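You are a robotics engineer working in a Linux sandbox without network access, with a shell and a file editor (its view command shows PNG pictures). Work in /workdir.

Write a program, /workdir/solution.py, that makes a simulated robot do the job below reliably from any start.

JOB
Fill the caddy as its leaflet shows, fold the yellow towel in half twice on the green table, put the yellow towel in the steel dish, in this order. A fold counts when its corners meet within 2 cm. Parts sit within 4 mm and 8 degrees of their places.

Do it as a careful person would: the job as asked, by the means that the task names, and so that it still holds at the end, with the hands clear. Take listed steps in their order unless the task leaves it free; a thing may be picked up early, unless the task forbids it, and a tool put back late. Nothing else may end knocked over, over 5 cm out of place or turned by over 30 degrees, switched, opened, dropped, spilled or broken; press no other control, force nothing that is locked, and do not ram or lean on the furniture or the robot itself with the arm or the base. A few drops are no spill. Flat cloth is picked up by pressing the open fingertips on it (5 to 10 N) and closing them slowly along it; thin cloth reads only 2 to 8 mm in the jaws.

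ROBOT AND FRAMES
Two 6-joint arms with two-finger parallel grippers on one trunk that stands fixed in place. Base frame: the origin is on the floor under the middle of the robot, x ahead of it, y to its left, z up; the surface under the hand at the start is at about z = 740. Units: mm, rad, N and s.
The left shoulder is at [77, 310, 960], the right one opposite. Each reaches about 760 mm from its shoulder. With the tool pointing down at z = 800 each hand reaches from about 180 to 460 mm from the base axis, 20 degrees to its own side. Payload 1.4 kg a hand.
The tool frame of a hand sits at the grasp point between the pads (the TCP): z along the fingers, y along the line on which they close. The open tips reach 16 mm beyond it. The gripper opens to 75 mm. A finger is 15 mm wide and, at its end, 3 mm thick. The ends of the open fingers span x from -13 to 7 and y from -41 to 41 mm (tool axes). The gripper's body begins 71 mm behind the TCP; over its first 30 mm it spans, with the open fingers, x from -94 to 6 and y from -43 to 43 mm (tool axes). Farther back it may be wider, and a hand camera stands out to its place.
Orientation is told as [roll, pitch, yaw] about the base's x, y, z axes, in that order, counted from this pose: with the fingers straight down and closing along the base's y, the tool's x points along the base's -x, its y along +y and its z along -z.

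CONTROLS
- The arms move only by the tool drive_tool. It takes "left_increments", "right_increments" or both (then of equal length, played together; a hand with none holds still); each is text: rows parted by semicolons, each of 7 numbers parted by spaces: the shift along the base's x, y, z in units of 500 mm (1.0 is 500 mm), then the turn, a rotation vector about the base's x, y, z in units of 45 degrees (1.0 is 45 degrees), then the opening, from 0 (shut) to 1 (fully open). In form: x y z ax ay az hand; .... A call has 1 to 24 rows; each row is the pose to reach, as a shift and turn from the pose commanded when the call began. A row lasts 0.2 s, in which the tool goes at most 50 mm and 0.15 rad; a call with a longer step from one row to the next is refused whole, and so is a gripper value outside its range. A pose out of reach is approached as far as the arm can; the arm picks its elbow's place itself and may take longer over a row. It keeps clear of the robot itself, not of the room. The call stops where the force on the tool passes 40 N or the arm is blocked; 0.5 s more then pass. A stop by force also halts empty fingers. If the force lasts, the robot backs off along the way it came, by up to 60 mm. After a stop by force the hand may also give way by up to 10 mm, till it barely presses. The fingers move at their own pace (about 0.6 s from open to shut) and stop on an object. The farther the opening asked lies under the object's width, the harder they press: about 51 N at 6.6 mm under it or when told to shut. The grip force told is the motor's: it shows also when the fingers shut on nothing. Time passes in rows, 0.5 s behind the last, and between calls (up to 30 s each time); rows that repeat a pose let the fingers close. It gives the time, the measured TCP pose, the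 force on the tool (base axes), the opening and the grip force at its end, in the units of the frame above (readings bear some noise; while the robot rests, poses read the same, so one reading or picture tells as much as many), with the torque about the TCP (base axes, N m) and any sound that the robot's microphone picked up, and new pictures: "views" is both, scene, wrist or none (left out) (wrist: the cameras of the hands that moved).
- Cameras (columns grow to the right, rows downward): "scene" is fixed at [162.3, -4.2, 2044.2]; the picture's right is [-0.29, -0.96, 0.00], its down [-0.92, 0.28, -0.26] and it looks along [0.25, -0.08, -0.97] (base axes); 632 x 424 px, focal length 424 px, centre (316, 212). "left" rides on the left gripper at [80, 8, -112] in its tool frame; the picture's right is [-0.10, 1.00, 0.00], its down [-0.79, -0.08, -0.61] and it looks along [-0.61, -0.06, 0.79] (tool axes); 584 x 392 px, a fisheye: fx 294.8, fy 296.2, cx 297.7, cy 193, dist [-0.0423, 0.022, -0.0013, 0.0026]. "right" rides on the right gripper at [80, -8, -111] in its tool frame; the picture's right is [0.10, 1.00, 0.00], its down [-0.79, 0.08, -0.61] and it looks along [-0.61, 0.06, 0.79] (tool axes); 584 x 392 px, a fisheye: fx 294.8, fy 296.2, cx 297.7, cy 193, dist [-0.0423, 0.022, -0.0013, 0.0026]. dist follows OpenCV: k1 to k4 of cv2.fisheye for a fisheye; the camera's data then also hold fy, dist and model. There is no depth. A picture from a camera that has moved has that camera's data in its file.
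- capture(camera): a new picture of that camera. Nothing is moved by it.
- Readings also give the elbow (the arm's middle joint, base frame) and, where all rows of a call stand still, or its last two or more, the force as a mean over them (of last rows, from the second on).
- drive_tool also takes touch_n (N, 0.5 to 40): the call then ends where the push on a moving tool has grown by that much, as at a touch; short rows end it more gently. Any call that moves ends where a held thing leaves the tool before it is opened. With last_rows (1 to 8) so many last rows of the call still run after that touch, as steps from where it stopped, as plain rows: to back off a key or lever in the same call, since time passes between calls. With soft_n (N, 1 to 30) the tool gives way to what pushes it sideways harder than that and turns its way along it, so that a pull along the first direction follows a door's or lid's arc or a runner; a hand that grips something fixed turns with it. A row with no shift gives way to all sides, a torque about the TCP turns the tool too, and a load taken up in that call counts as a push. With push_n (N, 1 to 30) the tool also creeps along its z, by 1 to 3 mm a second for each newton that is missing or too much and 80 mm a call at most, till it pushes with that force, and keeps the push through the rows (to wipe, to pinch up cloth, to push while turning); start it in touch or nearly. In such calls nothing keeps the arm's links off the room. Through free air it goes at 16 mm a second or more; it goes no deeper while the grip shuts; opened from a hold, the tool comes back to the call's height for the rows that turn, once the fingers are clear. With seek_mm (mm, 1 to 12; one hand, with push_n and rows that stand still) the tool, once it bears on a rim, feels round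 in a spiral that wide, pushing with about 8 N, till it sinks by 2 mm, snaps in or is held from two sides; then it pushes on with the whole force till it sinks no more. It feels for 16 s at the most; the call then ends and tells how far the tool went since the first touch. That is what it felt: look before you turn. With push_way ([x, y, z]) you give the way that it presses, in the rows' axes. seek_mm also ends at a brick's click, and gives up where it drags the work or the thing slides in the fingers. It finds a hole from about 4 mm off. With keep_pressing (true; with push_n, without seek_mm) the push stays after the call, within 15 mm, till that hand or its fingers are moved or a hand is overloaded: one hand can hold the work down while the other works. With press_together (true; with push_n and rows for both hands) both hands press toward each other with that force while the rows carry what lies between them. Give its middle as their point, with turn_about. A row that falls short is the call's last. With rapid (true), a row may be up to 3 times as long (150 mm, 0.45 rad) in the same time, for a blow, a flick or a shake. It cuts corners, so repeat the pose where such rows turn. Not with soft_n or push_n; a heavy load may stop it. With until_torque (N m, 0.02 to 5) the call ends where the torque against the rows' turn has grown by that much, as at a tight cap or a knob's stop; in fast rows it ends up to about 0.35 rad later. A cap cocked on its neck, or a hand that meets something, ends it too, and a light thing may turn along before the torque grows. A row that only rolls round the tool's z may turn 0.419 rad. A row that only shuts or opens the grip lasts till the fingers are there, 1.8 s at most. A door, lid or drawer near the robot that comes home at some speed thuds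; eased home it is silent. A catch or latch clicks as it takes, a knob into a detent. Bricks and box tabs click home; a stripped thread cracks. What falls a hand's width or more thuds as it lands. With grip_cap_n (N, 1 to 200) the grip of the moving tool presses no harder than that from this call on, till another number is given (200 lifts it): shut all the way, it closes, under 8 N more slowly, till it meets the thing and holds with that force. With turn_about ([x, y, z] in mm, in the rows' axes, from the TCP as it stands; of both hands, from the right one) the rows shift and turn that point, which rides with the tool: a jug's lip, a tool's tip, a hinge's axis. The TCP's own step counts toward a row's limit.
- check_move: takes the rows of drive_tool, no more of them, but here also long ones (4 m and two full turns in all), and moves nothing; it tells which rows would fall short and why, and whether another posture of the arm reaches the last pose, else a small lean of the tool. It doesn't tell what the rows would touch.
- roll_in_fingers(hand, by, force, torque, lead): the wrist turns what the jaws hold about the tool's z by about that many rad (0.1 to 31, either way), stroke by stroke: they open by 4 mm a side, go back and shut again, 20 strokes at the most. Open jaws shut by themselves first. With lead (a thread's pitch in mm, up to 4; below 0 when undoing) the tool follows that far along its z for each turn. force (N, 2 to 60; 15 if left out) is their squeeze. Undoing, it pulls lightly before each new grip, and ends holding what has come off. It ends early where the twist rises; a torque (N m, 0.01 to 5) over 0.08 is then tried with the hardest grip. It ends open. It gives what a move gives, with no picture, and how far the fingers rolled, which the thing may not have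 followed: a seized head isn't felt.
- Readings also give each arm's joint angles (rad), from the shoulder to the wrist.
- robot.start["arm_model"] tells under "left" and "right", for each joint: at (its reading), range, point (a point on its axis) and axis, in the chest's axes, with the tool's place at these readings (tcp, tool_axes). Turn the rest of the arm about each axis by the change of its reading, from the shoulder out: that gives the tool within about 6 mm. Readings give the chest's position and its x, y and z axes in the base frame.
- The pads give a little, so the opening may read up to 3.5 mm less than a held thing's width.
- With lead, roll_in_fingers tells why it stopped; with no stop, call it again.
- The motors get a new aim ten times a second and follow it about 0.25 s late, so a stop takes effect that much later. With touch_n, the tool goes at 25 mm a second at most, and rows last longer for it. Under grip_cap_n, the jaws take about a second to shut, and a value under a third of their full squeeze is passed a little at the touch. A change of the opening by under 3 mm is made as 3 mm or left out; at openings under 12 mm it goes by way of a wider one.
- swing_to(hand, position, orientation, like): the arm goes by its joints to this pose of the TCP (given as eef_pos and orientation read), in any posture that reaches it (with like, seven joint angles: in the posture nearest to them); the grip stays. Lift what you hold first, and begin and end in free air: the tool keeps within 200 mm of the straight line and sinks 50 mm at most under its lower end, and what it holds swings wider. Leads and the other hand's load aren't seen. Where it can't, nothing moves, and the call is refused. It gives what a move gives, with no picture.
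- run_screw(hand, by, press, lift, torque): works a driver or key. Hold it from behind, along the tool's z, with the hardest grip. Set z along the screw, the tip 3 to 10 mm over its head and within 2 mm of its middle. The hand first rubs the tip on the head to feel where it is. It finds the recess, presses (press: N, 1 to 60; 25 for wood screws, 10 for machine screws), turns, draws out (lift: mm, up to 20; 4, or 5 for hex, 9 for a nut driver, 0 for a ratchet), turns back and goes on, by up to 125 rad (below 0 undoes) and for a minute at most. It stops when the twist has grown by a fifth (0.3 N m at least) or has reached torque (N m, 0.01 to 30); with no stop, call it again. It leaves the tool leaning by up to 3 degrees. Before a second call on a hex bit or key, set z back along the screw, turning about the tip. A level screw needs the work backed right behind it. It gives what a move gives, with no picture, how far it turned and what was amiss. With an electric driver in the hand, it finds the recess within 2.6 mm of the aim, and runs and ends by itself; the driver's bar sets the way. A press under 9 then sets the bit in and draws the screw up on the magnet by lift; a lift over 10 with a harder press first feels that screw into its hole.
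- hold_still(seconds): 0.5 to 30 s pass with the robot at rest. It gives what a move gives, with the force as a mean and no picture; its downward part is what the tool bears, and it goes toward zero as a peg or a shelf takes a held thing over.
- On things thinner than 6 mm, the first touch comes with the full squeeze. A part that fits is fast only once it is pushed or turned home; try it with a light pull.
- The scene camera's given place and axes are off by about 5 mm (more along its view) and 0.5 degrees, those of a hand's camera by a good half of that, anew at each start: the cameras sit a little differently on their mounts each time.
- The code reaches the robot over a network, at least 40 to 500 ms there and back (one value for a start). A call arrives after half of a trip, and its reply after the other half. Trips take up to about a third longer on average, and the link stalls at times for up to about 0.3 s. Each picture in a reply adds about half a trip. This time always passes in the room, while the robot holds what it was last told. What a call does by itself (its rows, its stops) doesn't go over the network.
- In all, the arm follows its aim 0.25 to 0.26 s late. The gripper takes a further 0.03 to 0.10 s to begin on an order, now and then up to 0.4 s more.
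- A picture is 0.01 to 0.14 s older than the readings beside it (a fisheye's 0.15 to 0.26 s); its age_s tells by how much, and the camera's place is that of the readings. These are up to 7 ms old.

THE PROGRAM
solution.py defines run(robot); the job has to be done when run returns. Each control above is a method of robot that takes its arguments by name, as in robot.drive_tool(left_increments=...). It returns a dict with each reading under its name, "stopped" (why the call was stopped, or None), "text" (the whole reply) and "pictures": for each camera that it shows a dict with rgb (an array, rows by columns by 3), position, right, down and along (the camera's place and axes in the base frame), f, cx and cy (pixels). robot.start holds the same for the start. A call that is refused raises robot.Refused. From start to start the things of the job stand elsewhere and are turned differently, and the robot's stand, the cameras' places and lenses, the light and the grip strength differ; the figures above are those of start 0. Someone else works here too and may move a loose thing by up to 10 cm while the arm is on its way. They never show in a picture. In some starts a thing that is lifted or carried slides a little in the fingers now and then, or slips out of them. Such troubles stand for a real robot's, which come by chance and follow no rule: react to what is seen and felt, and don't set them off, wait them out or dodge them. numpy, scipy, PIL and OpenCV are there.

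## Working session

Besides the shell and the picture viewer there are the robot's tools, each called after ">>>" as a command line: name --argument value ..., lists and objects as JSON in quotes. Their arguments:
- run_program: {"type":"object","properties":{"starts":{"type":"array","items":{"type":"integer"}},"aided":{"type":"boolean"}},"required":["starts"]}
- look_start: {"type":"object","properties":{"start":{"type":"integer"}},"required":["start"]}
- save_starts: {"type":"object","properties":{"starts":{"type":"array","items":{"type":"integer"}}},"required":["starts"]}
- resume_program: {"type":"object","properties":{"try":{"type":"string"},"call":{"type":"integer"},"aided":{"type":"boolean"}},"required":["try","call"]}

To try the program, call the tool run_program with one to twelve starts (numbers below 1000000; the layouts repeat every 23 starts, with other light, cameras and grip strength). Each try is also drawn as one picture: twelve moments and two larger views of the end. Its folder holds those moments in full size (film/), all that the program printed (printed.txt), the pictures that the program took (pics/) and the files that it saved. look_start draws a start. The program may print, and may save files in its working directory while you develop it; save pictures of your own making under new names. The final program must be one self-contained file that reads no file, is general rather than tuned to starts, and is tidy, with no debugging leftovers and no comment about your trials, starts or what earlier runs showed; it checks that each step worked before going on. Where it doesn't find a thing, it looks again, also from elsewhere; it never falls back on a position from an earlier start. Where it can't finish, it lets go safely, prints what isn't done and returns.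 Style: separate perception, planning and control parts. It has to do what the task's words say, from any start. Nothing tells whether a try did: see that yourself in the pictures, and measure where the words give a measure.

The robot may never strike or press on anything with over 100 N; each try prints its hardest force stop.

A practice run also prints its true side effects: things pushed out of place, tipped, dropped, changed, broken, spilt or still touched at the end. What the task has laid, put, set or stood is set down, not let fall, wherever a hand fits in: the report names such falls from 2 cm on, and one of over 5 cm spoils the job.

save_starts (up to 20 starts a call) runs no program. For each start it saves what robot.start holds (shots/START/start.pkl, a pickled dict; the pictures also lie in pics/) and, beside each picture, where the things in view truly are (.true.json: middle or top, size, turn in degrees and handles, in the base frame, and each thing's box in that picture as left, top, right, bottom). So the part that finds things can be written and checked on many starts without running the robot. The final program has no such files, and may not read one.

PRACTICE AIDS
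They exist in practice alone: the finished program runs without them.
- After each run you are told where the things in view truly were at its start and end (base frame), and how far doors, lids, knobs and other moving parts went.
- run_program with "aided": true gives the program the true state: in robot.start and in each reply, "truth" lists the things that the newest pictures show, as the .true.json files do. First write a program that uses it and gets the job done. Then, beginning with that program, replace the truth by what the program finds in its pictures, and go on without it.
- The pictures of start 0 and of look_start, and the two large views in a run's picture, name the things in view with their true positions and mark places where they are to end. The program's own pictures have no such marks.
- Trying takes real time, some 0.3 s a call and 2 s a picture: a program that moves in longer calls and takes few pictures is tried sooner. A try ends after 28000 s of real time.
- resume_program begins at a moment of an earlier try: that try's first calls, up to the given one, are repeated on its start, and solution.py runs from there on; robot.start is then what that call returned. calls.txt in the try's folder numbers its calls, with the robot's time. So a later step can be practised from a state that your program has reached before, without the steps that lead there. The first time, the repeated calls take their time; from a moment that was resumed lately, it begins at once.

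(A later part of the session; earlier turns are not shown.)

```bash
cd /workdir && cat src/e_cloth.py src/i_towel.py
```

```text
from e_transfer import *  # build: drop

# ======================================================================================
# Planning: pinching, dragging and folding cloth
# ======================================================================================
PINCH_OPENING = 40.0
EDGE_INSET, END_INSET = 16.0, 5.0
SIGHT_HEIGHT = 90.0


def tilt_of(pose):
    """The angle between the pose's z axis and the vertical."""
    return math.acos(min(1.0, abs(pose.R[2, 2])))


def pinch_point(corner, closing, opening):
    """The middle between two fingertips that both stand on the cloth at this corner and close along one of its hems."""
    across = unit(np.cross(UP, closing))
    across *= np.sign(across @ corner.inward)
    beside = max(corner.ahead, corner.behind, key=lambda hem: hem @ across)
    return at_height(corner.point + (opening / 2 + END_INSET) * closing
                     + EDGE_INSET * beside / max(beside @ across, 0.7), CLOTH_Z - 2.0)


class Drag:
    """A corner's way over the table: which of its hems the fingers close along, their sense, and the hand's poses."""

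    def __init__(self, side, corner, hem, sense, way, cost):
        self.side, self.corner, self.hem, self.sense, self.way, self.cost = side, corner, hem, sense, way, cost


class ClothPlanner:
    """Chooses where the towel is folded, and the hands' poses on it."""

    def __init__(self, space):
        self.space, self.scene = space, space.scene

    def site(self):
        """The middle of the folded towel's near side, and the least y of the caddy's middle that leaves room for it."""
        table, dish = self.scene.calibration.table.p, self.scene.things["dish"].pose
        dish_edge = dish.p[1] + np.abs(dish.R[1, :2]) @ DISH_HALF[:2]
        room = TOWEL_WIDTH / 2 + 75.0 + CADDY_HALF[0]
        farthest = table[1] + TABLE_HALF[1] - CADDY_HALF[0] - 30.0
        y = max(min(-70.0, farthest - room), dish_edge + TOWEL_WIDTH / 2 + 35.0)
        return np.array([max(300.0, table[0] - TABLE_HALF[0] + 70.0), y, CLOTH_Z]), min(y + room, farthest)

    def hand_at(self, side, point, yaw, rise=0.0, lean=False, least_tilt=0.0, most_tilt=0.85):
        """The least tilted hand with this yaw and its fingertips at the point that can also rise so far; or None.

        Without `lean` it tilts about the line on which the fingers close, so that both tips stay level.
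        """
        azimuth = self.space.kinematics[side].azimuth(point)
        for tilt in np.arange(least_tilt, most_tilt + 0.01, 0.05):
            axes = (rot(-tilt * heading(azimuth + math.pi / 2)) @ hand_axes(yaw) if lean
                    else hand_axes(yaw, tilt * np.sign(math.cos(yaw - azimuth))))
            pose = tip_pose(point, axes)
            if self.space.reaches(side, pose, 0.1) and self.space.reaches(side, pose.shifted(rise * UP), 0.06):
                return pose
        return None

    def free(self, side, pose, opening=PINCH_OPENING):
        return self.space.clearance(side, pose, opening, ignore=("towel", "arm")) > 6.0

    def corner_hand(self, side, corner, hem, sense, opening=PINCH_OPENING):
        """The hand that pinches the corner along its hem "ahead" or "behind", with its y axis that way (sense 1) or back."""
        closing = getattr(corner, hem)
        pose = self.hand_at(side, pinch_point(corner, closing, opening), bearing(sense * closing) - math.pi / 2, 45.0,
                            most_tilt=0.65)
        return pose if pose is not None and self.free(side, pose, opening) else None

    def drag(self, side, corner, end, inward, slack=(0.0, 0.3, -0.3, 0.6, -0.6, 0.9, -0.9)):
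        """The best drag that leaves the corner at `end` with the cloth about toward `inward`; or None."""
        drags = []
        for hem, sense in itertools.product(("ahead", "behind"), (1.0, -1.0)):
            first = self.corner_hand(side, corner, hem, sense)
            if first is None:
                continue
            tips = first.to_world(TIP_REACH * UP)
            for turn in slack:
                whole = wrap(bearing(inward) + turn - bearing(corner.inward))
                yaw, goal = bearing(first.R[:, 1]) - math.pi / 2, end + rot_z(whole) @ (tips - corner.point)
                count = 2 + int(np.linalg.norm(goal - tips) / 70.0)
                way = [self.hand_at(side, at_height(tips + k / count * (goal - tips), CLOTH_Z + 18.0 * (k < count)),
                                    yaw + k / count * whole, 45.0, lean=True) for k in range(1, count + 1)]
                if all(pose is not None and self.free(side, pose) for pose in way):
                    cost = abs(turn) + 2.0 * tilt_of(first) + tilt_of(way[-1]) + 3.0 * abs(way[-1].R[2, 1])
                    drags.append(Drag(side, corner, hem, sense, way, cost))
                    break
        return min(drags, key=lambda drag: drag.cost, default=None)

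    def room(self, points):
        """The least distance of points on the table from its edges and from the things on it."""
        gaps = [thing.distance(points + 5.0 * UP) for name, thing in self.scene.things.items() if name != "towel"]
        return float(np.min([*gaps, self.scene.calibration.inside_table(points)]))

    def stretch(self, corner):
        """The best drag that draws the corner out of the heap, so that the hem behind it straightens; or None."""
        anchor = corner.point + 165.0 * corner.behind
        choices = []
        for turn, length in itertools.product(np.arange(-0.9, 1.21, 0.15), (130.0, 160.0, 190.0, 220.0)):
            end = corner.point - length * (rot_z(turn) @ corner.behind)
            span, back = np.linalg.norm(end - anchor), unit(anchor - end)
            room = self.room(np.linspace(end, end + min(span, TOWEL_WIDTH) * back, 12))
            merit = min(span, 350.0) + 1.5 * min(room, 45.0) - 25.0 * abs(turn - 0.3)
            merit -= 0.5 * max(np.linalg.norm((end - self.space.kinematics["right"].base)[:2]) - 580.0, 0.0)
            if room > 5.0:
                choices.append((merit, end, rot_z(-math.pi / 4) @ back))
        for side in SIDES[::-1]:
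            for merit, end, inward in sorted(choices, key=lambda choice: -choice[0])[:12]:
                drag = self.drag(side, corner, end, inward)
                if drag is not None:
                    return drag
        return None
from h_caddy import *  # build: drop

# ======================================================================================
# Control: spreading and folding the towel
# ======================================================================================
OUTWARD = {"left": 1.0, "right": -1.0}


class Hold:
    """Cloth in a hand: the opening that gathered it, and the hand's pose when it did."""

    def __init__(self, pose, opening, corner=None):
        self.pose, self.opening, self.corner = pose, opening, corner


class ClothHands:
    """The ways in which the hands take cloth and leave it."""

    def __init__(self, operator):
        self.operator, self.rig, self.scene, self.space = operator, operator.rig, operator.scene, operator.space
        self.planner = ClothPlanner(self.space)
        self.holds = {}

    def map_towel(self, middle, size=150.0, side="right", cell=2.0):
        """Look at the towel from above till all of its outline is well seen."""
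        self.operator.park(other(side))
        towel = TowelMap(middle, 225.0 * cell, cell)
        points = Grid(np.subtract(middle[:2], size), np.add(middle[:2], size), size).points(CLOTH_Z).reshape(-1, 3)
        for _ in range(4):
            towel.add(self.operator.view(side, points, (300.0, 360.0, 420.0), towel.eyes), self.scene.hidden("towel"))
            if not towel.area:
                raise Trouble("the towel is not where it was")
            points = towel.doubtful(0.12)[::3]
            if len(points) < 2:
                break
            points = points + 25.0 * line_of_sight(towel.middle, points)[0]
        self.scene.things["towel"] = Heap(towel)
        return towel

    def sight(self, side, corner, reach=30.0):
        """The corner as the hand's own camera shows it now, in the arm's terms; or None."""
        view = self.operator.look(side)
        patch = TowelMap(corner.point, 130.0, 1.0)
        patch.add(view, self.scene.hidden("towel"))
        seen = patch.corner_near(corner.point, reach)
        return seen and seen.placed(view.slack)

    def press(self, poses, force):
        """Bring the fingertips down to these poses from just above, and press them on the cloth."""
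        rig = self.rig
        above = {side: pose.shifted(8.0 * UP) for side, pose in poses.items()}
        rig.follow({side: [pose] for side, pose in above.items()}, step=25.0)
        rig.settle(above, 1.0, 2)
        rig.nudge({side: rig.arms[side].give(pose, -force * UP, pose.to_world(FINGER_TIP * UP)) - 8.0 * np.eye(6)[2]
                   for side, pose in poses.items()}, step=10.0, rest=2)

    def pinch(self, side, pose, opening, force=6.0, lift=15.0):
        """Gather the cloth under the open fingertips and lift it a little; gives the thickness that they hold."""
        rig = self.rig
        self.press({side: pose}, force)
        if not rig.grip({side: 0.0}, round(opening / 7.0)):
            rig.grip({side: 0.0}, 2)
        rig.move(side, pose.shifted(lift * UP), step=12.0)
        note('pinch', side, opening, force, 'tilt', tilt_of(pose) * 57, 'width', rig.arms[side].width)
        return rig.arms[side].width

    def take_corner(self, side, corner, hem, sense):
        """Pinch the corner, with a wider opening each time that the fingers miss."""
        for opening in (PINCH_OPENING, PINCH_OPENING + 10.0, PINCH_OPENING + 20.0):
            pose = self.planner.corner_hand(side, corner, hem, sense, opening)
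            if pose is None:
                raise Trouble(f"the {side} hand cannot reach the towel's corner")
            self.operator.go(side, self.space.lifted(side, pose, pose.p[2] + SIGHT_HEIGHT), opening, ignore=("towel",))
            seen = self.sight(side, corner)
            note('sight', side, seen and (seen.point - corner.point, seen.flaw))
            corner = seen or corner
            pose = self.planner.corner_hand(side, corner, hem, sense, opening) or pose
            if self.pinch(side, pose, opening) > 1.0:
                self.holds[side] = Hold(pose, opening, corner)
                return
            self.rig.grip({side: opening}, 2)
            self.operator.rise(side, 40.0)
        raise Trouble(f"the {side} hand does not get hold of the towel")

    def check_holds(self):
        if any(self.rig.arms[side].width < 1.0 for side in self.holds):
            raise Trouble("the towel has slipped out of the fingers")

    def leave(self, poses, force=2.5, shifts=None):
        """Set the held cloth down and spread it again with the opening fingertips, which may shift meanwhile."""
        rig = self.rig
        self.press(poses, force)
        openings = {side: self.holds.pop(side).opening for side in poses}
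        shares = np.linspace(0.0, 1.0, 2 + round(max(openings.values()) / 7.0))[1:]
        shifts = shifts or {side: np.zeros(3) for side in poses}
        rig.drive({side: [rig.arms[side].aim.shifted(share * shifts[side]) for share in shares] for side in poses},
                  {side: list(rig.arms[side].width + shares * (openings[side] - rig.arms[side].width)) for side in poses})
        rig.follow({side: [pose.shifted(shifts[side] + rise * UP) for rise in (10.0, 45.0)] for side, pose in poses.items()},
                   step=15.0)

    def drag(self, drag):
        self.operator.park(other(drag.side))
        self.take_corner(drag.side, drag.corner, drag.hem, drag.sense)
        self.rig.move(drag.side, *drag.way[:-1], drag.way[-1].shifted(12.0 * UP), step=28.0)
        self.check_holds()
        self.leave({drag.side: drag.way[-1]}, 1.0)


class TowelWork(ClothHands):
    """Spreads the towel, folds it twice and lays it in the dish."""

    MODE = "A"

    def grips(self):
        return {"A": {"left": ("ahead", -1.0), "right": ("behind", 1.0)}, "B": {"left": ("behind", 1.0), "right": ("ahead", -1.0)}}[self.MODE]

    def insets(self, side):
        """How far the fingertips are from the held corner: along the hem and into the cloth, and the hem that they gathered."""
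        opening = self.holds[side].opening
        return (opening / 2 + END_INSET, EDGE_INSET, opening / 2 - 3.0) if self.MODE == "A" else (EDGE_INSET, opening / 2 + END_INSET, 2.0)

    def within_reach(self, hem):
        hands = [self.planner.corner_hand(side, getattr(hem, side), *self.grips()[side]) for side in SIDES]
        if hem.along[1] > -0.7 or None in hands or max(map(tilt_of, hands)) > 0.5:
            return False
        return self.space.gap(*(self.space.balls(side, hand, PINCH_OPENING) for side, hand in zip(SIDES, hands))) > 30.0

    def free_hem(self, site):
        """Draw corners out of the heap till a short hem lies free where both hands reach it."""
        for _ in range(8):
            towel = self.map_towel(self.scene.things["towel"].middle)
            hems, corners = towel.hems(), towel.corners()
            self.log_map(towel, 'hems', [(hem.left.point[:2], hem.right.point[:2], round(hem.flaw, 1)) for hem in hems])
            drags = []
            for hem in sorted(hems, key=lambda hem: hem.flaw + 2.0 * hem.along[1]):
                if self.within_reach(hem):
                    return hem
                ends = {side: site + (0.0, OUTWARD[side] * TOWEL_WIDTH / 2, 0.0) for side in SIDES}
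                end = max(SIDES, key=lambda side: np.linalg.norm(ends[side] - getattr(hem, side).point) + 120.0 * (side == "left"))
                drags += [self.planner.drag(side, getattr(hem, end), ends[end], heading(-0.5 * OUTWARD[end])) for side in SIDES[::-1]]
            drag = next(filter(None, itertools.chain(drags, map(self.planner.stretch, corners[:4]))), None)
            if drag is None:
                raise Trouble("no corner of the towel can be taken")
            note('drag', drag.side, drag.corner.point, drag.corner.flaw, drag.way[-1].p)
            self.drag(drag)
        raise Trouble("no hem of the towel comes free")

    def both(self, corners, ahead, height, lean=True):
        """The hands that hold the hem stretched, `ahead` of these corner places and `height` above the table."""
        middle, along = (corners["left"] + corners["right"]) / 2, unit(at_height(corners["right"] - corners["left"], 0.0))
        forward, hands = np.cross(UP, along), {}
        for side in SIDES:
            inset, depth, gathered = self.insets(side)
            point = middle - OUTWARD[side] * (TOWEL_WIDTH / 2 - inset - gathered) * along + (depth + ahead) * forward
            yaw = bearing(forward) - (self.MODE == "B") * OUTWARD[side] * math.pi / 2
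            hands[side] = self.planner.hand_at(side, at_height(point, CLOTH_Z + height), yaw, 0.0 if lean else 45.0, lean, most_tilt=1.1)
            if hands[side] is None:
                raise Trouble(f"the {side} hand cannot carry the hem there")
        return hands

    def carry_hem(self, corners, way, step=28.0, rest=1):
        stops = [self.both(corners, *stop) for stop in way]
        if not self.rig.follow({side: [stop[side] for stop in stops] for side in SIDES}, step=step, rest=rest):
            note(self.rig.reply['text'][:300])
            raise Trouble("the hands were stopped with the towel")
        self.check_holds()

    def lower_corners(self, expected, reach):
        """The corners of the layer on the table, each as its own hand sees it; None where it does not."""
        found = {}
        for side in SIDES:
            seen = self.sight(side, Corner(expected[side], UP, UP, 0.0, 0), reach)
            square = seen is not None and seen.flaw < 3.0 and seen.inward @ heading(-OUTWARD[side] * math.pi / 4) > 0.85
            found[side] = seen.point if square else None
        note('lower', found)
        return found

    def shake(self):
        rig = self.rig
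        beats = [(30.0, 0.0, 20.0), (-30.0, 0.0, -45.0)] * 4 + [(0.0, 0.0, 0.0)] * 6
        rig.drive({side: [rig.arms[side].aim.shifted(beat) for beat in beats] for side in SIDES}, rapid=True)

    def first_fold(self, site, hem):
        """Hang the towel by the hem, lay its lower half on the table and bring the hem back over the lower corners."""
        self.operator.park("right")
        for side in SIDES:
            self.take_corner(side, getattr(hem, side), *self.grips()[side])
        self.check_holds()
        corners = {side: site + (0.0, OUTWARD[side] * TOWEL_WIDTH / 2, 0.0) for side in SIDES}
        drop = TOWEL_LENGTH - (16.0 if self.MODE == "A" else 45.0)
        self.carry_hem(corners, [(40.0, 110.0)])
        for attempt in range(3):
            self.carry_hem(corners, [(20.0, 250.0), (-45.0, drop + 20.0)], 35.0, 3)
            if attempt:
                self.shake()
            self.log('hang')
            self.carry_hem(corners, [(-20.0, drop - 25.0), (60.0, drop - 100.0), (170.0, drop - 200.0)], 25.0)
            self.log('apex')
            self.carry_hem(corners, [(130.0, 105.0), (60.0, 65.0)], 22.0)
            for shift in (0.0, -45.0, 45.0):
                if shift:
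                    self.carry_hem(corners, [(60.0 + shift, 65.0)], 22.0)
                lower = self.lower_corners({side: corners[side] + (shift, 0.0, 0.0) for side in SIDES}, 65.0)
                if all(point is not None for point in lower.values()):
                    break
            self.log('near', False)
            if all(point is not None for point in lower.values()) and abs(np.linalg.norm(lower["left"] - lower["right"]) - TOWEL_WIDTH) < 10.0:
                break
        else:
            self.carry_hem(corners, [(200.0, 60.0)])
            self.leave(self.both(corners, 200.0, 10.0), 0.0)
            return False
        self.carry_hem(lower, [(25.0, 30.0)], 15.0)
        again = self.lower_corners(lower, 15.0)
        lower = {side: lower[side] if again[side] is None else again[side] for side in SIDES}
        along = unit(lower["right"] - lower["left"])
        shifts = {side: -OUTWARD[side] * self.insets(side)[2] * along for side in SIDES}
        self.leave(self.both(lower, 0.0, 2.0, False), 2.5, shifts)
        self.log('left')
        return True
```

```bash
cd /workdir && cat src/a_geom.py src/f_rig.py src/g_moves.py
```

```text
import functools
import itertools
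import math

import cv2
import numpy as np
from scipy import ndimage, optimize
from scipy.spatial import distance
from scipy.spatial.transform import Rotation

# ======================================================================================
# Geometry
# ======================================================================================
SIDES = ("left", "right")
UP = np.array([0.0, 0.0, 1.0])
FINGERS_DOWN = np.diag([-1.0, 1.0, -1.0])


def unit(v):
    v = np.asarray(v, float)
    return v / max(np.linalg.norm(v), 1e-12)


def wrap(angle):
    return (angle + math.pi) % (2 * math.pi) - math.pi


def skew(v):
    return np.array([[0.0, -v[2], v[1]], [v[2], 0.0, -v[0]], [-v[1], v[0], 0.0]])


def rot(vector):
    """Rotation matrix of a rotation vector."""
    angle = math.sqrt(vector[0] ** 2 + vector[1] ** 2 + vector[2] ** 2)
    if angle < 1e-12:
        return np.eye(3)
    k = skew(np.asarray(vector, float) / angle)
    return np.eye(3) + math.sin(angle) * k + (1 - math.cos(angle)) * (k @ k)


def rotvec(matrix):
    return cv2.Rodrigues(np.ascontiguousarray(matrix))[0].ravel()


def rot_z(angle):
    return rot((0.0, 0.0, angle))


def heading(angle):
    return np.array([math.cos(angle), math.sin(angle), 0.0])


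def bearing(v):
    return math.atan2(v[1], v[0])


def at_height(point, z):
    return np.array([point[0], point[1], z], float)


def hand_axes(yaw, tilt=0.0, lean=0.0):
    """Tool axes: fingers down, camera looking along `yaw`, tips tilted that way and leant to its left."""
    return rot_z(yaw) @ rot((lean, 0.0, 0.0)) @ rot((0.0, -tilt, 0.0)) @ FINGERS_DOWN


class Pose:
    """A rigid placement: position p (mm) and axes R (as columns)."""

    def __init__(self, p, R):
        self.p = np.array(p, float)
        self.R = np.array(R, float)

    def __matmul__(self, other):
        return Pose(self.p + self.R @ other.p, self.R @ other.R)

    def inverse(self):
        return Pose(-self.R.T @ self.p, self.R.T)

    def to_world(self, points):
        return np.asarray(points, float) @ self.R.T + self.p

    def to_local(self, points):
        return (np.asarray(points, float) - self.p) @ self.R

    def shifted(self, shift):
        return Pose(self.p + np.asarray(shift, float), self.R)

    def nudged(self, twist):
        """Shifted by twist[:3] and turned about its own origin by twist[3:], both in world axes."""
        return Pose(self.p + twist[:3], rot(twist[3:6]) @ self.R)

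    def twist_to(self, other):
        return np.concatenate([other.p - self.p, rotvec(other.R @ self.R.T)])

    def toward(self, other, share):
        return self.nudged(self.twist_to(other) * share)


class Kinematics:
    """Forward and inverse kinematics of one arm, built from the robot's own arm model."""

    MOVING = (0, 1, 3, 4, 5, 6)
    SQUARE = np.array([0.0, 0.0, math.pi / 2, math.pi / 2, math.pi / 2, 0.0])

    def __init__(self, model, chest):
        pick = list(self.MOVING)
        self.limits = np.array(model["range"], float)[pick]
        self.zero = np.array(model["at"], float)[pick]
        self.axes = np.array([unit(a) for a in np.array(model["axis"], float)[pick]])
        self.points = np.array(model["point"], float)[pick] + chest
        self.tool = Pose(np.array(model["tcp"]) + chest,
                         Rotation.from_matrix(np.array(model["tool_axes"]).T).as_matrix())
        self.tool, self.points, self.axes = self.chain(self.SQUARE)
        self.axes = np.round(self.axes)
        self.tool.R = FINGERS_DOWN.copy()
        self.zero = self.SQUARE
        self.base = self.points[0]
        self.upper = (self.points[2] - self.points[1])[[0, 2]]
        self.fore = (self.points[3] - self.points[2])[[0, 2]]
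        self.drop = self.points[3][2] - self.points[4][2]
        self.wrist_in_tool = self.tool.to_local(at_height(self.points[5], self.points[4][2]))

    def chain(self, q):
        """The tool's pose, with a point on each joint's axis and that axis."""
        R, p = np.eye(3), np.zeros(3)
        points, axes = [], []
        for axis, point, turn in zip(self.axes, self.points, np.asarray(q) - self.zero):
            points.append(R @ point + p)
            axes.append(R @ axis)
            step = rot(axis * turn)
            p = p + R @ (point - step @ point)
            R = R @ step
        return Pose(R @ self.tool.p + p, R @ self.tool.R), np.array(points), np.array(axes)

    def forward(self, q):
        return self.chain(q)[0]

    def inverse(self, pose):
        """Elbow-up joint angles and their least margin to any limit (negative: out of reach)."""
        wrist = pose.to_world(self.wrist_in_tool)
        azimuth = bearing(wrist - self.base)
        R = rot_z(-azimuth) @ pose.R
        z = R[:, 2]
        side = math.asin(min(1.0, max(-1.0, z[1])))
        pitch = math.atan2(-z[0], -z[2])
        rest = (rot((0.0, pitch, 0.0)) @ rot((side, 0.0, 0.0))).T @ R @ FINGERS_DOWN.T
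        roll = math.atan2(rest[1, 0], rest[0, 0])
        out = math.hypot(*(wrist - self.base)[:2]) - (self.points[1][0] - self.base[0])
        u = out + self.drop * math.sin(pitch)
        v = wrist[2] - self.points[1][2] + self.drop * math.cos(pitch)
        a, b, c = math.hypot(*self.upper), math.hypot(*self.fore), math.hypot(u, v)
        stretch = (a + b - 6.0 - c) / 60.0
        c = min(max(c, abs(a - b) + 1.0), a + b - 1e-6)
        inner = math.acos((a * a + c * c - b * b) / (2 * a * c))
        bend = math.pi - math.acos((a * a + b * b - c * c) / (2 * a * b))
        shoulder = math.atan2(u, v) - inner - math.atan2(*self.upper)
        elbow = bend - (math.atan2(*self.fore) - math.atan2(*self.upper))
        q = self.SQUARE + np.array([azimuth * self.axes[0][2], shoulder, elbow, pitch - shoulder - elbow,
                                    side * self.axes[4][0], roll * self.axes[5][2]])
        return q, min(stretch, float(np.min(q - self.limits[:, 0])), float(np.min(self.limits[:, 1] - q)))

    def margin(self, pose):
        return self.inverse(pose)[1]

    def azimuth(self, point):
        return bearing(np.asarray(point)[:2] - self.base[:2])


class Camera:
    """A pinhole or fisheye camera; the axes of its pose are the picture's right, down and along."""

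    def __init__(self, picture, pose=None):
        self.picture = picture
        axes = np.array([picture["right"], picture["down"], picture["along"]], float).T
        self.pose = pose or Pose(picture["position"], Rotation.from_matrix(axes).as_matrix())
        self.focal = np.array([picture["f"], picture.get("fy", picture["f"])], float)
        self.centre = np.array([picture["cx"], picture["cy"]], float)
        self.dist = np.array(picture["dist"], float) if picture.get("model") == "fisheye" else None
        self.height, self.width = picture["rgb"].shape[:2]

    def at(self, pose):
        return Camera(self.picture, pose)

    def _bend(self, theta):
        t2, k = theta * theta, self.dist
        return theta * (1 + t2 * (k[0] + t2 * (k[1] + t2 * (k[2] + t2 * k[3]))))

    def project_local(self, local):
        if self.dist is None:
            return local[..., :2] / np.maximum(local[..., 2:], 1e-6) * self.focal + self.centre
        across = np.maximum(np.hypot(local[..., 0], local[..., 1]), 1e-9)
        scale = self._bend(np.minimum(np.arctan2(across, local[..., 2]), 1.6)) / across
        return local[..., :2] * scale[..., None] * self.focal + self.centre

    def project(self, points):
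        return self.project_local(self.pose.to_local(points))

    def local_rays(self, pixels):
        flat = (np.asarray(pixels, float) - self.centre) / self.focal
        size = np.maximum(np.linalg.norm(flat, axis=-1), 1e-9)
        if self.dist is None:
            theta = np.arctan(size)
        else:
            table = np.linspace(0.0, 1.6, 800)
            theta = np.interp(size, self._bend(table), table)
        return np.concatenate([flat * (np.sin(theta) / size)[..., None], np.cos(theta)[..., None]], axis=-1)

    def rays(self, pixels):
        return self.local_rays(pixels) @ self.pose.R.T

    def on_plane(self, pixels, z):
        rays = self.rays(pixels)
        reach = (z - self.pose.p[2]) / np.minimum(rays[..., 2], -1e-3)
        return self.pose.p + rays * reach[..., None]


def note(*a):  # build: drop
    import dev; dev.note(*a)  # build: drop
from e_cloth import *  # build: drop

# ======================================================================================
# Control: the arms, moved in true poses
# ======================================================================================
MOST_ROWS = 24
JOINT_STIFFNESS = 1000.0 * np.array([80.0, 80.0, 80.0, 10.0, 10.0, 10.0])


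class Arm:
    """One arm's latest readings and the pose that it was last told to take."""

    def __init__(self, side, start):
        self.side = side
        self.kinematics = Kinematics(start["arm_model"][side], np.array(start["chest position"], float))
        self.take(start)
        self.aim, self.opening = self.read, FULL_OPENING
        self.aim_is_exact = True
        self.nominal_mount = self.read.inverse() @ Camera(start["pictures"][side]).pose

    def take(self, reply):
        def reading(name):
            return np.array(reply[f"{self.side}_{name}"], float)

        turn = Rotation.from_euler("xyz", reading("orientation")).as_matrix()
        self.read = Pose(reading("eef_pos"), turn @ FINGERS_DOWN)
        self.q = reading("joint angles")[list(Kinematics.MOVING)]
        self.force = reading("mean force" if f"{self.side}_mean force" in reply else "wrist_force")
        self.width = float(reading("grip_width"))

    def give(self, pose, force, point):
        """How far the command must lie beyond `pose` for the hand to exert `force` at `point`."""
        q = self.kinematics.inverse(pose)[0]
        tool, points, axes = self.kinematics.chain(q)
        torques = np.cross(axes, point - points) @ force
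        return tool.twist_to(self.kinematics.forward(q + torques / JOINT_STIFFNESS))


class Rig:
    """Drives the robot: turns true poses into rows, follows the commands and takes pictures."""

    def __init__(self, robot):
        self.robot = robot
        self.arms = {side: Arm(side, robot.start) for side in SIDES}
        self.kinematics = {side: arm.kinematics for side, arm in self.arms.items()}
        self.calibration = Calibration(self.kinematics)
        self.reply = robot.start
        for side, arm in self.arms.items():
            view = View(side, robot.start["pictures"][side], arm.read, arm.q, arm.width)
            self.calibration.mounts[side] = measure_mount([view], arm.nominal_mount)

    def hand(self, side):
        """Where the hand truly is."""
        return self.calibration.true_tool(side, self.arms[side].read, self.arms[side].q)

    def drive(self, paths, openings=None, **options):
        """Play commanded poses (and openings in mm) row by row; tells whether all rows ran."""
        openings = openings or {}
        count = max(len(rows) for rows in (*paths.values(), *openings.values()))
        for first in range(0, count, MOST_ROWS):
            arguments = {}
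            for side in {*paths, *openings}:
                arm = self.arms[side]
                path, widths = paths.get(side, [arm.aim]), openings.get(side, [arm.opening])
                rows = []
                for k in range(first, min(count, first + MOST_ROWS)):
                    pose, width = path[min(k, len(path) - 1)], widths[min(k, len(widths) - 1)]
                    twist = arm.aim.twist_to(pose)
                    numbers = [*twist[:3] / 500, *twist[3:] / (math.pi / 4), np.clip(width / FULL_OPENING, 0, 1)]
                    rows.append(" ".join(f"{number:.5f}" for number in numbers))
                arguments[f"{side}_increments"] = "; ".join(rows)
                arm.aim, arm.opening = pose, width
            self.take(self.robot.drive_tool(views="none", **arguments, **options))
            if self.reply["stopped"] is not None or "out of reach" in self.reply["text"]:
                for side in {*paths, *openings}:
                    self.arms[side].aim, self.arms[side].aim_is_exact = self.arms[side].read, False
                return False
        return True

    def renew_aim(self, side):
        """In free air, give the arm its aim anew if a call that ended early has left that in doubt."""
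        arm = self.arms[side]
        if arm.aim_is_exact:
            return
        angles = Rotation.from_matrix(arm.aim.R @ FINGERS_DOWN.T).as_euler("xyz")
        note('renew', side, arm.aim.twist_to(arm.read) * [1, 1, 1, 57, 57, 57])
        try:
            self.take(self.robot.swing_to(hand=side, position=arm.aim.p.tolist(), orientation=angles.tolist(),
                                          like=[float(angle) for angle in self.reply[f"{side}_joint angles"]]))
        except self.robot.Refused as refusal:
            note('refused', refusal)
            return
        note('renewed', side, arm.aim.twist_to(arm.read) * [1, 1, 1, 57, 57, 57], self.reply['stopped'])
        arm.aim_is_exact = self.reply["stopped"] is None

    def take(self, reply):
        self.reply = reply
        for arm in self.arms.values():
            arm.take(reply)

    def follow(self, ways, step=45.0, turn=0.13, rest=1, openings=None, **options):
        """Move the hands through true poses on straight lines; all hands pass their n-th pose together."""
        paths = {side: [] for side in ways}
        for k in range(max(len(way) for way in ways.values())):
            legs = {}
            for side, way in ways.items():
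                start = paths[side][-1] if paths[side] else self.arms[side].aim
                legs[side] = (start, self.calibration.reading_for(side, way[min(k, len(way) - 1)]))
            count = max(len(straight(start, end, step, turn)) for start, end in legs.values())
            for side, (start, end) in legs.items():
                paths[side] += [start.toward(end, (n + 1) / count) for n in range(count)]
        return self.drive({side: path + path[-1:] * rest for side, path in paths.items()}, openings, **options)

    def move(self, side, *way, opening=None, **options):
        return self.follow({side: way}, openings=None if opening is None else {side: [opening]}, **options)

    def play(self, side, poses, openings=None):
        """Move the hand through true poses, one a row."""
        path = [self.calibration.reading_for(side, pose) for pose in poses]
        return self.drive({side: straight(self.arms[side].aim, path[0]) + path[1:]}, openings and {side: openings})

    def nudge(self, twists, step=20.0, rest=1, **options):
        """Shift the commands by these twists, whatever they were."""
        paths = {side: straight(self.arms[side].aim, self.arms[side].aim.nudged(twist), step, 0.1)
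                 for side, twist in twists.items()}
        return self.drive({side: path + path[-1:] * rest for side, path in paths.items()}, **options)

    def settle(self, goals, tolerance=0.6, rounds=3):
        """Correct the commands until the hands rest at these true poses."""
        for _ in range(rounds):
            misses = {side: self.hand(side).twist_to(goal) for side, goal in goals.items()}
            misses = {side: miss for side, miss in misses.items()
                      if max(np.linalg.norm(miss[:3]), 60 * np.linalg.norm(miss[3:])) > tolerance}
            if not misses or not self.nudge(misses):
                break

    def grip(self, openings, rows=4, **options):
        """Bring the fingers to these openings (mm) evenly over so many rows."""
        ramps = {side: list(np.linspace(self.arms[side].opening, width, rows + 1)[1:])
                 for side, width in openings.items()}
        return self.drive({}, ramps, **options)

    def picture(self, side):
        """A new view from the resting hand, placed by the arm's model."""
        arm = self.arms[side]
        picture = self.robot.capture(camera=side)["pictures"][side]
        read = Camera(picture).pose @ arm.nominal_mount.inverse()
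        view = View(side, picture, read, arm.kinematics.inverse(read)[0], arm.width)
        view.mask_hand(self.calibration.mounts[side])
        self.calibration.place(view)
        return view
from f_rig import *  # build: drop

# Hand poses (x, y, z, yaw, tilt) from which the cameras together see all of the table that the arms reach.
STATIONS = {"left": [(280, 230, 960, -0.15, -0.05), (400, 130, 1000, -0.35, 0.15), (450, 170, 1010, -0.15, 0.45),
                     (460, 400, 1010, 0.1, 0.35), (330, 450, 970, 0.3, 0.05)],
            "right": [(280, -570, 970, -0.6, 0.05), (400, -520, 1010, -0.3, 0.3), (460, -300, 1010, 0.0, 0.45),
                      (410, -130, 1000, 0.2, 0.2), (260, -110, 960, 0.6, 0.0)]}
STATION_SHIFTS = ((0.0, 0.0, 0.0), (-25.0, 45.0, 25.0), (-10.0, -45.0, -15.0))


class Trouble(Exception):
    """A step did not go as planned; whoever asked for it may look again and retry."""


class Load:
    """A part in a hand, at `grip` in the tool frame."""

    def __init__(self, name, grip):
        self.name, self.shape, self.grip = name, SHAPES[name], grip

    def balls(self):
        balls = self.shape.balls()
        return np.column_stack([self.grip.to_world(balls[:, :3]), balls[:, 3]])

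    def solid(self, hand):
        return Solid(self.shape, hand @ self.grip)


class Operator:
    """Planned moves and looks, shared by the steps of the job."""

    def __init__(self, robot):
        self.rig = Rig(robot)
        self.calibration = self.rig.calibration
        self.scene = Scene(self.calibration)
        self.space = Space(self.scene)
        self.loads = {side: None for side in SIDES}
        self.surveys = 0

    def note_arms(self):
        for side in SIDES:
            self.space.note_arm(side, self.rig.hand(side), self.rig.arms[side].opening)

    def go(self, side, goal, opening=None, ignore=(), lift=0.0):
        """Take the hand to a true pose through free air, after lifting it straight up by `lift`."""
        self.note_arms()
        width, load = max(self.rig.arms[side].width, opening or 0.0), self.loads[side]
        start = self.rig.hand(side).shifted(lift * UP)
        way = self.space.route(side, start, goal, width, load and load.balls(), ignore)
        if way is None:
            raise Trouble(f"the {side} hand has no free way")
        first = straight(self.rig.hand(side), start, 20.0) + [start] if lift else []
        if not self.rig.move(side, *first, *way, opening=opening, step=49.5, turn=0.148):
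            raise Trouble(f"the {side} hand was stopped on its way")
        if goal.p[2] > TABLE_Z + 150.0:
            self.rig.renew_aim(side)
        self.rig.settle({side: goal}, 9.0, 1)
        if np.linalg.norm(self.rig.hand(side).p - goal.p) > 15.0:
            raise Trouble(f"the {side} hand has not arrived")

    def rise(self, side, height):
        """Lift the hand by up to this much, as straight as its reach allows."""
        hand = self.rig.hand(side)
        for rise in np.arange(height, 0.0, -10.0):
            goal = self.space.lifted(side, hand, hand.p[2] + rise)
            if goal is not None and np.linalg.norm((goal.p - hand.p)[:2]) < 0.4 * rise:
                self.rig.move(side, goal, step=20.0)
                return

    def rest_pose(self, side):
        sign = 1.0 if side == "left" else -1.0
        return Pose((260.0, sign * 520.0, 960.0), hand_axes(sign * 0.8, 0.1))

    def park(self, side):
        if np.linalg.norm(self.rig.hand(side).p - self.rest_pose(side).p) > 30.0:
            self.go(side, self.rest_pose(side))

    def look(self, side, expect_caddy=False):
        """A view from the hand, placed exactly; the scene learns from it."""
        view = self.rig.picture(side)
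        held = [load.solid(self.rig.hand(hand)) for hand, load in self.loads.items() if load]
        view.shows_caddy = self.scene.align(view, held)
        if view.shows_caddy is False and expect_caddy:
            view.shows_caddy = self.scene.find_caddy([view], held)
        self.scene.check_parts(view, held)
        return view

    def view(self, side, points, heights, avoid=(), expect_caddy=False):
        """Move the open hand to where its camera shows the points, and look."""
        self.note_arms()
        pose = self.space.viewpoint(side, np.atleast_2d(points), heights, self.rig.hand(side), avoid)
        if pose is None:
            raise Trouble(f"the {side} hand has no place to look from")
        self.go(side, pose, None if self.loads[side] else FULL_OPENING)
        return self.look(side, expect_caddy)

    def survey(self):
        """Look over the whole table with both hands, from other places each time, and find everything anew."""
        views, shift = [], STATION_SHIFTS[self.surveys % len(STATION_SHIFTS)]
        self.surveys += 1
        for side in SIDES if self.scene.things else ():
            self.park(side)
        for stations in zip(*STATIONS.values()):
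            goals = {side: Pose(np.add(station[:3], shift), hand_axes(*station[3:]))
                     for side, station in zip(STATIONS, stations)}
            ways = {side: self.space.sweep(side, self.rig.hand(side), goal) for side, goal in goals.items()}
            self.rig.follow(ways, 49.5, 0.148, rest=2, openings={side: [FULL_OPENING] for side in SIDES})
            views += [self.rig.picture(side) for side in SIDES]
        self.scene.take_in(views, [load.name for load in self.loads.values() if load])
```

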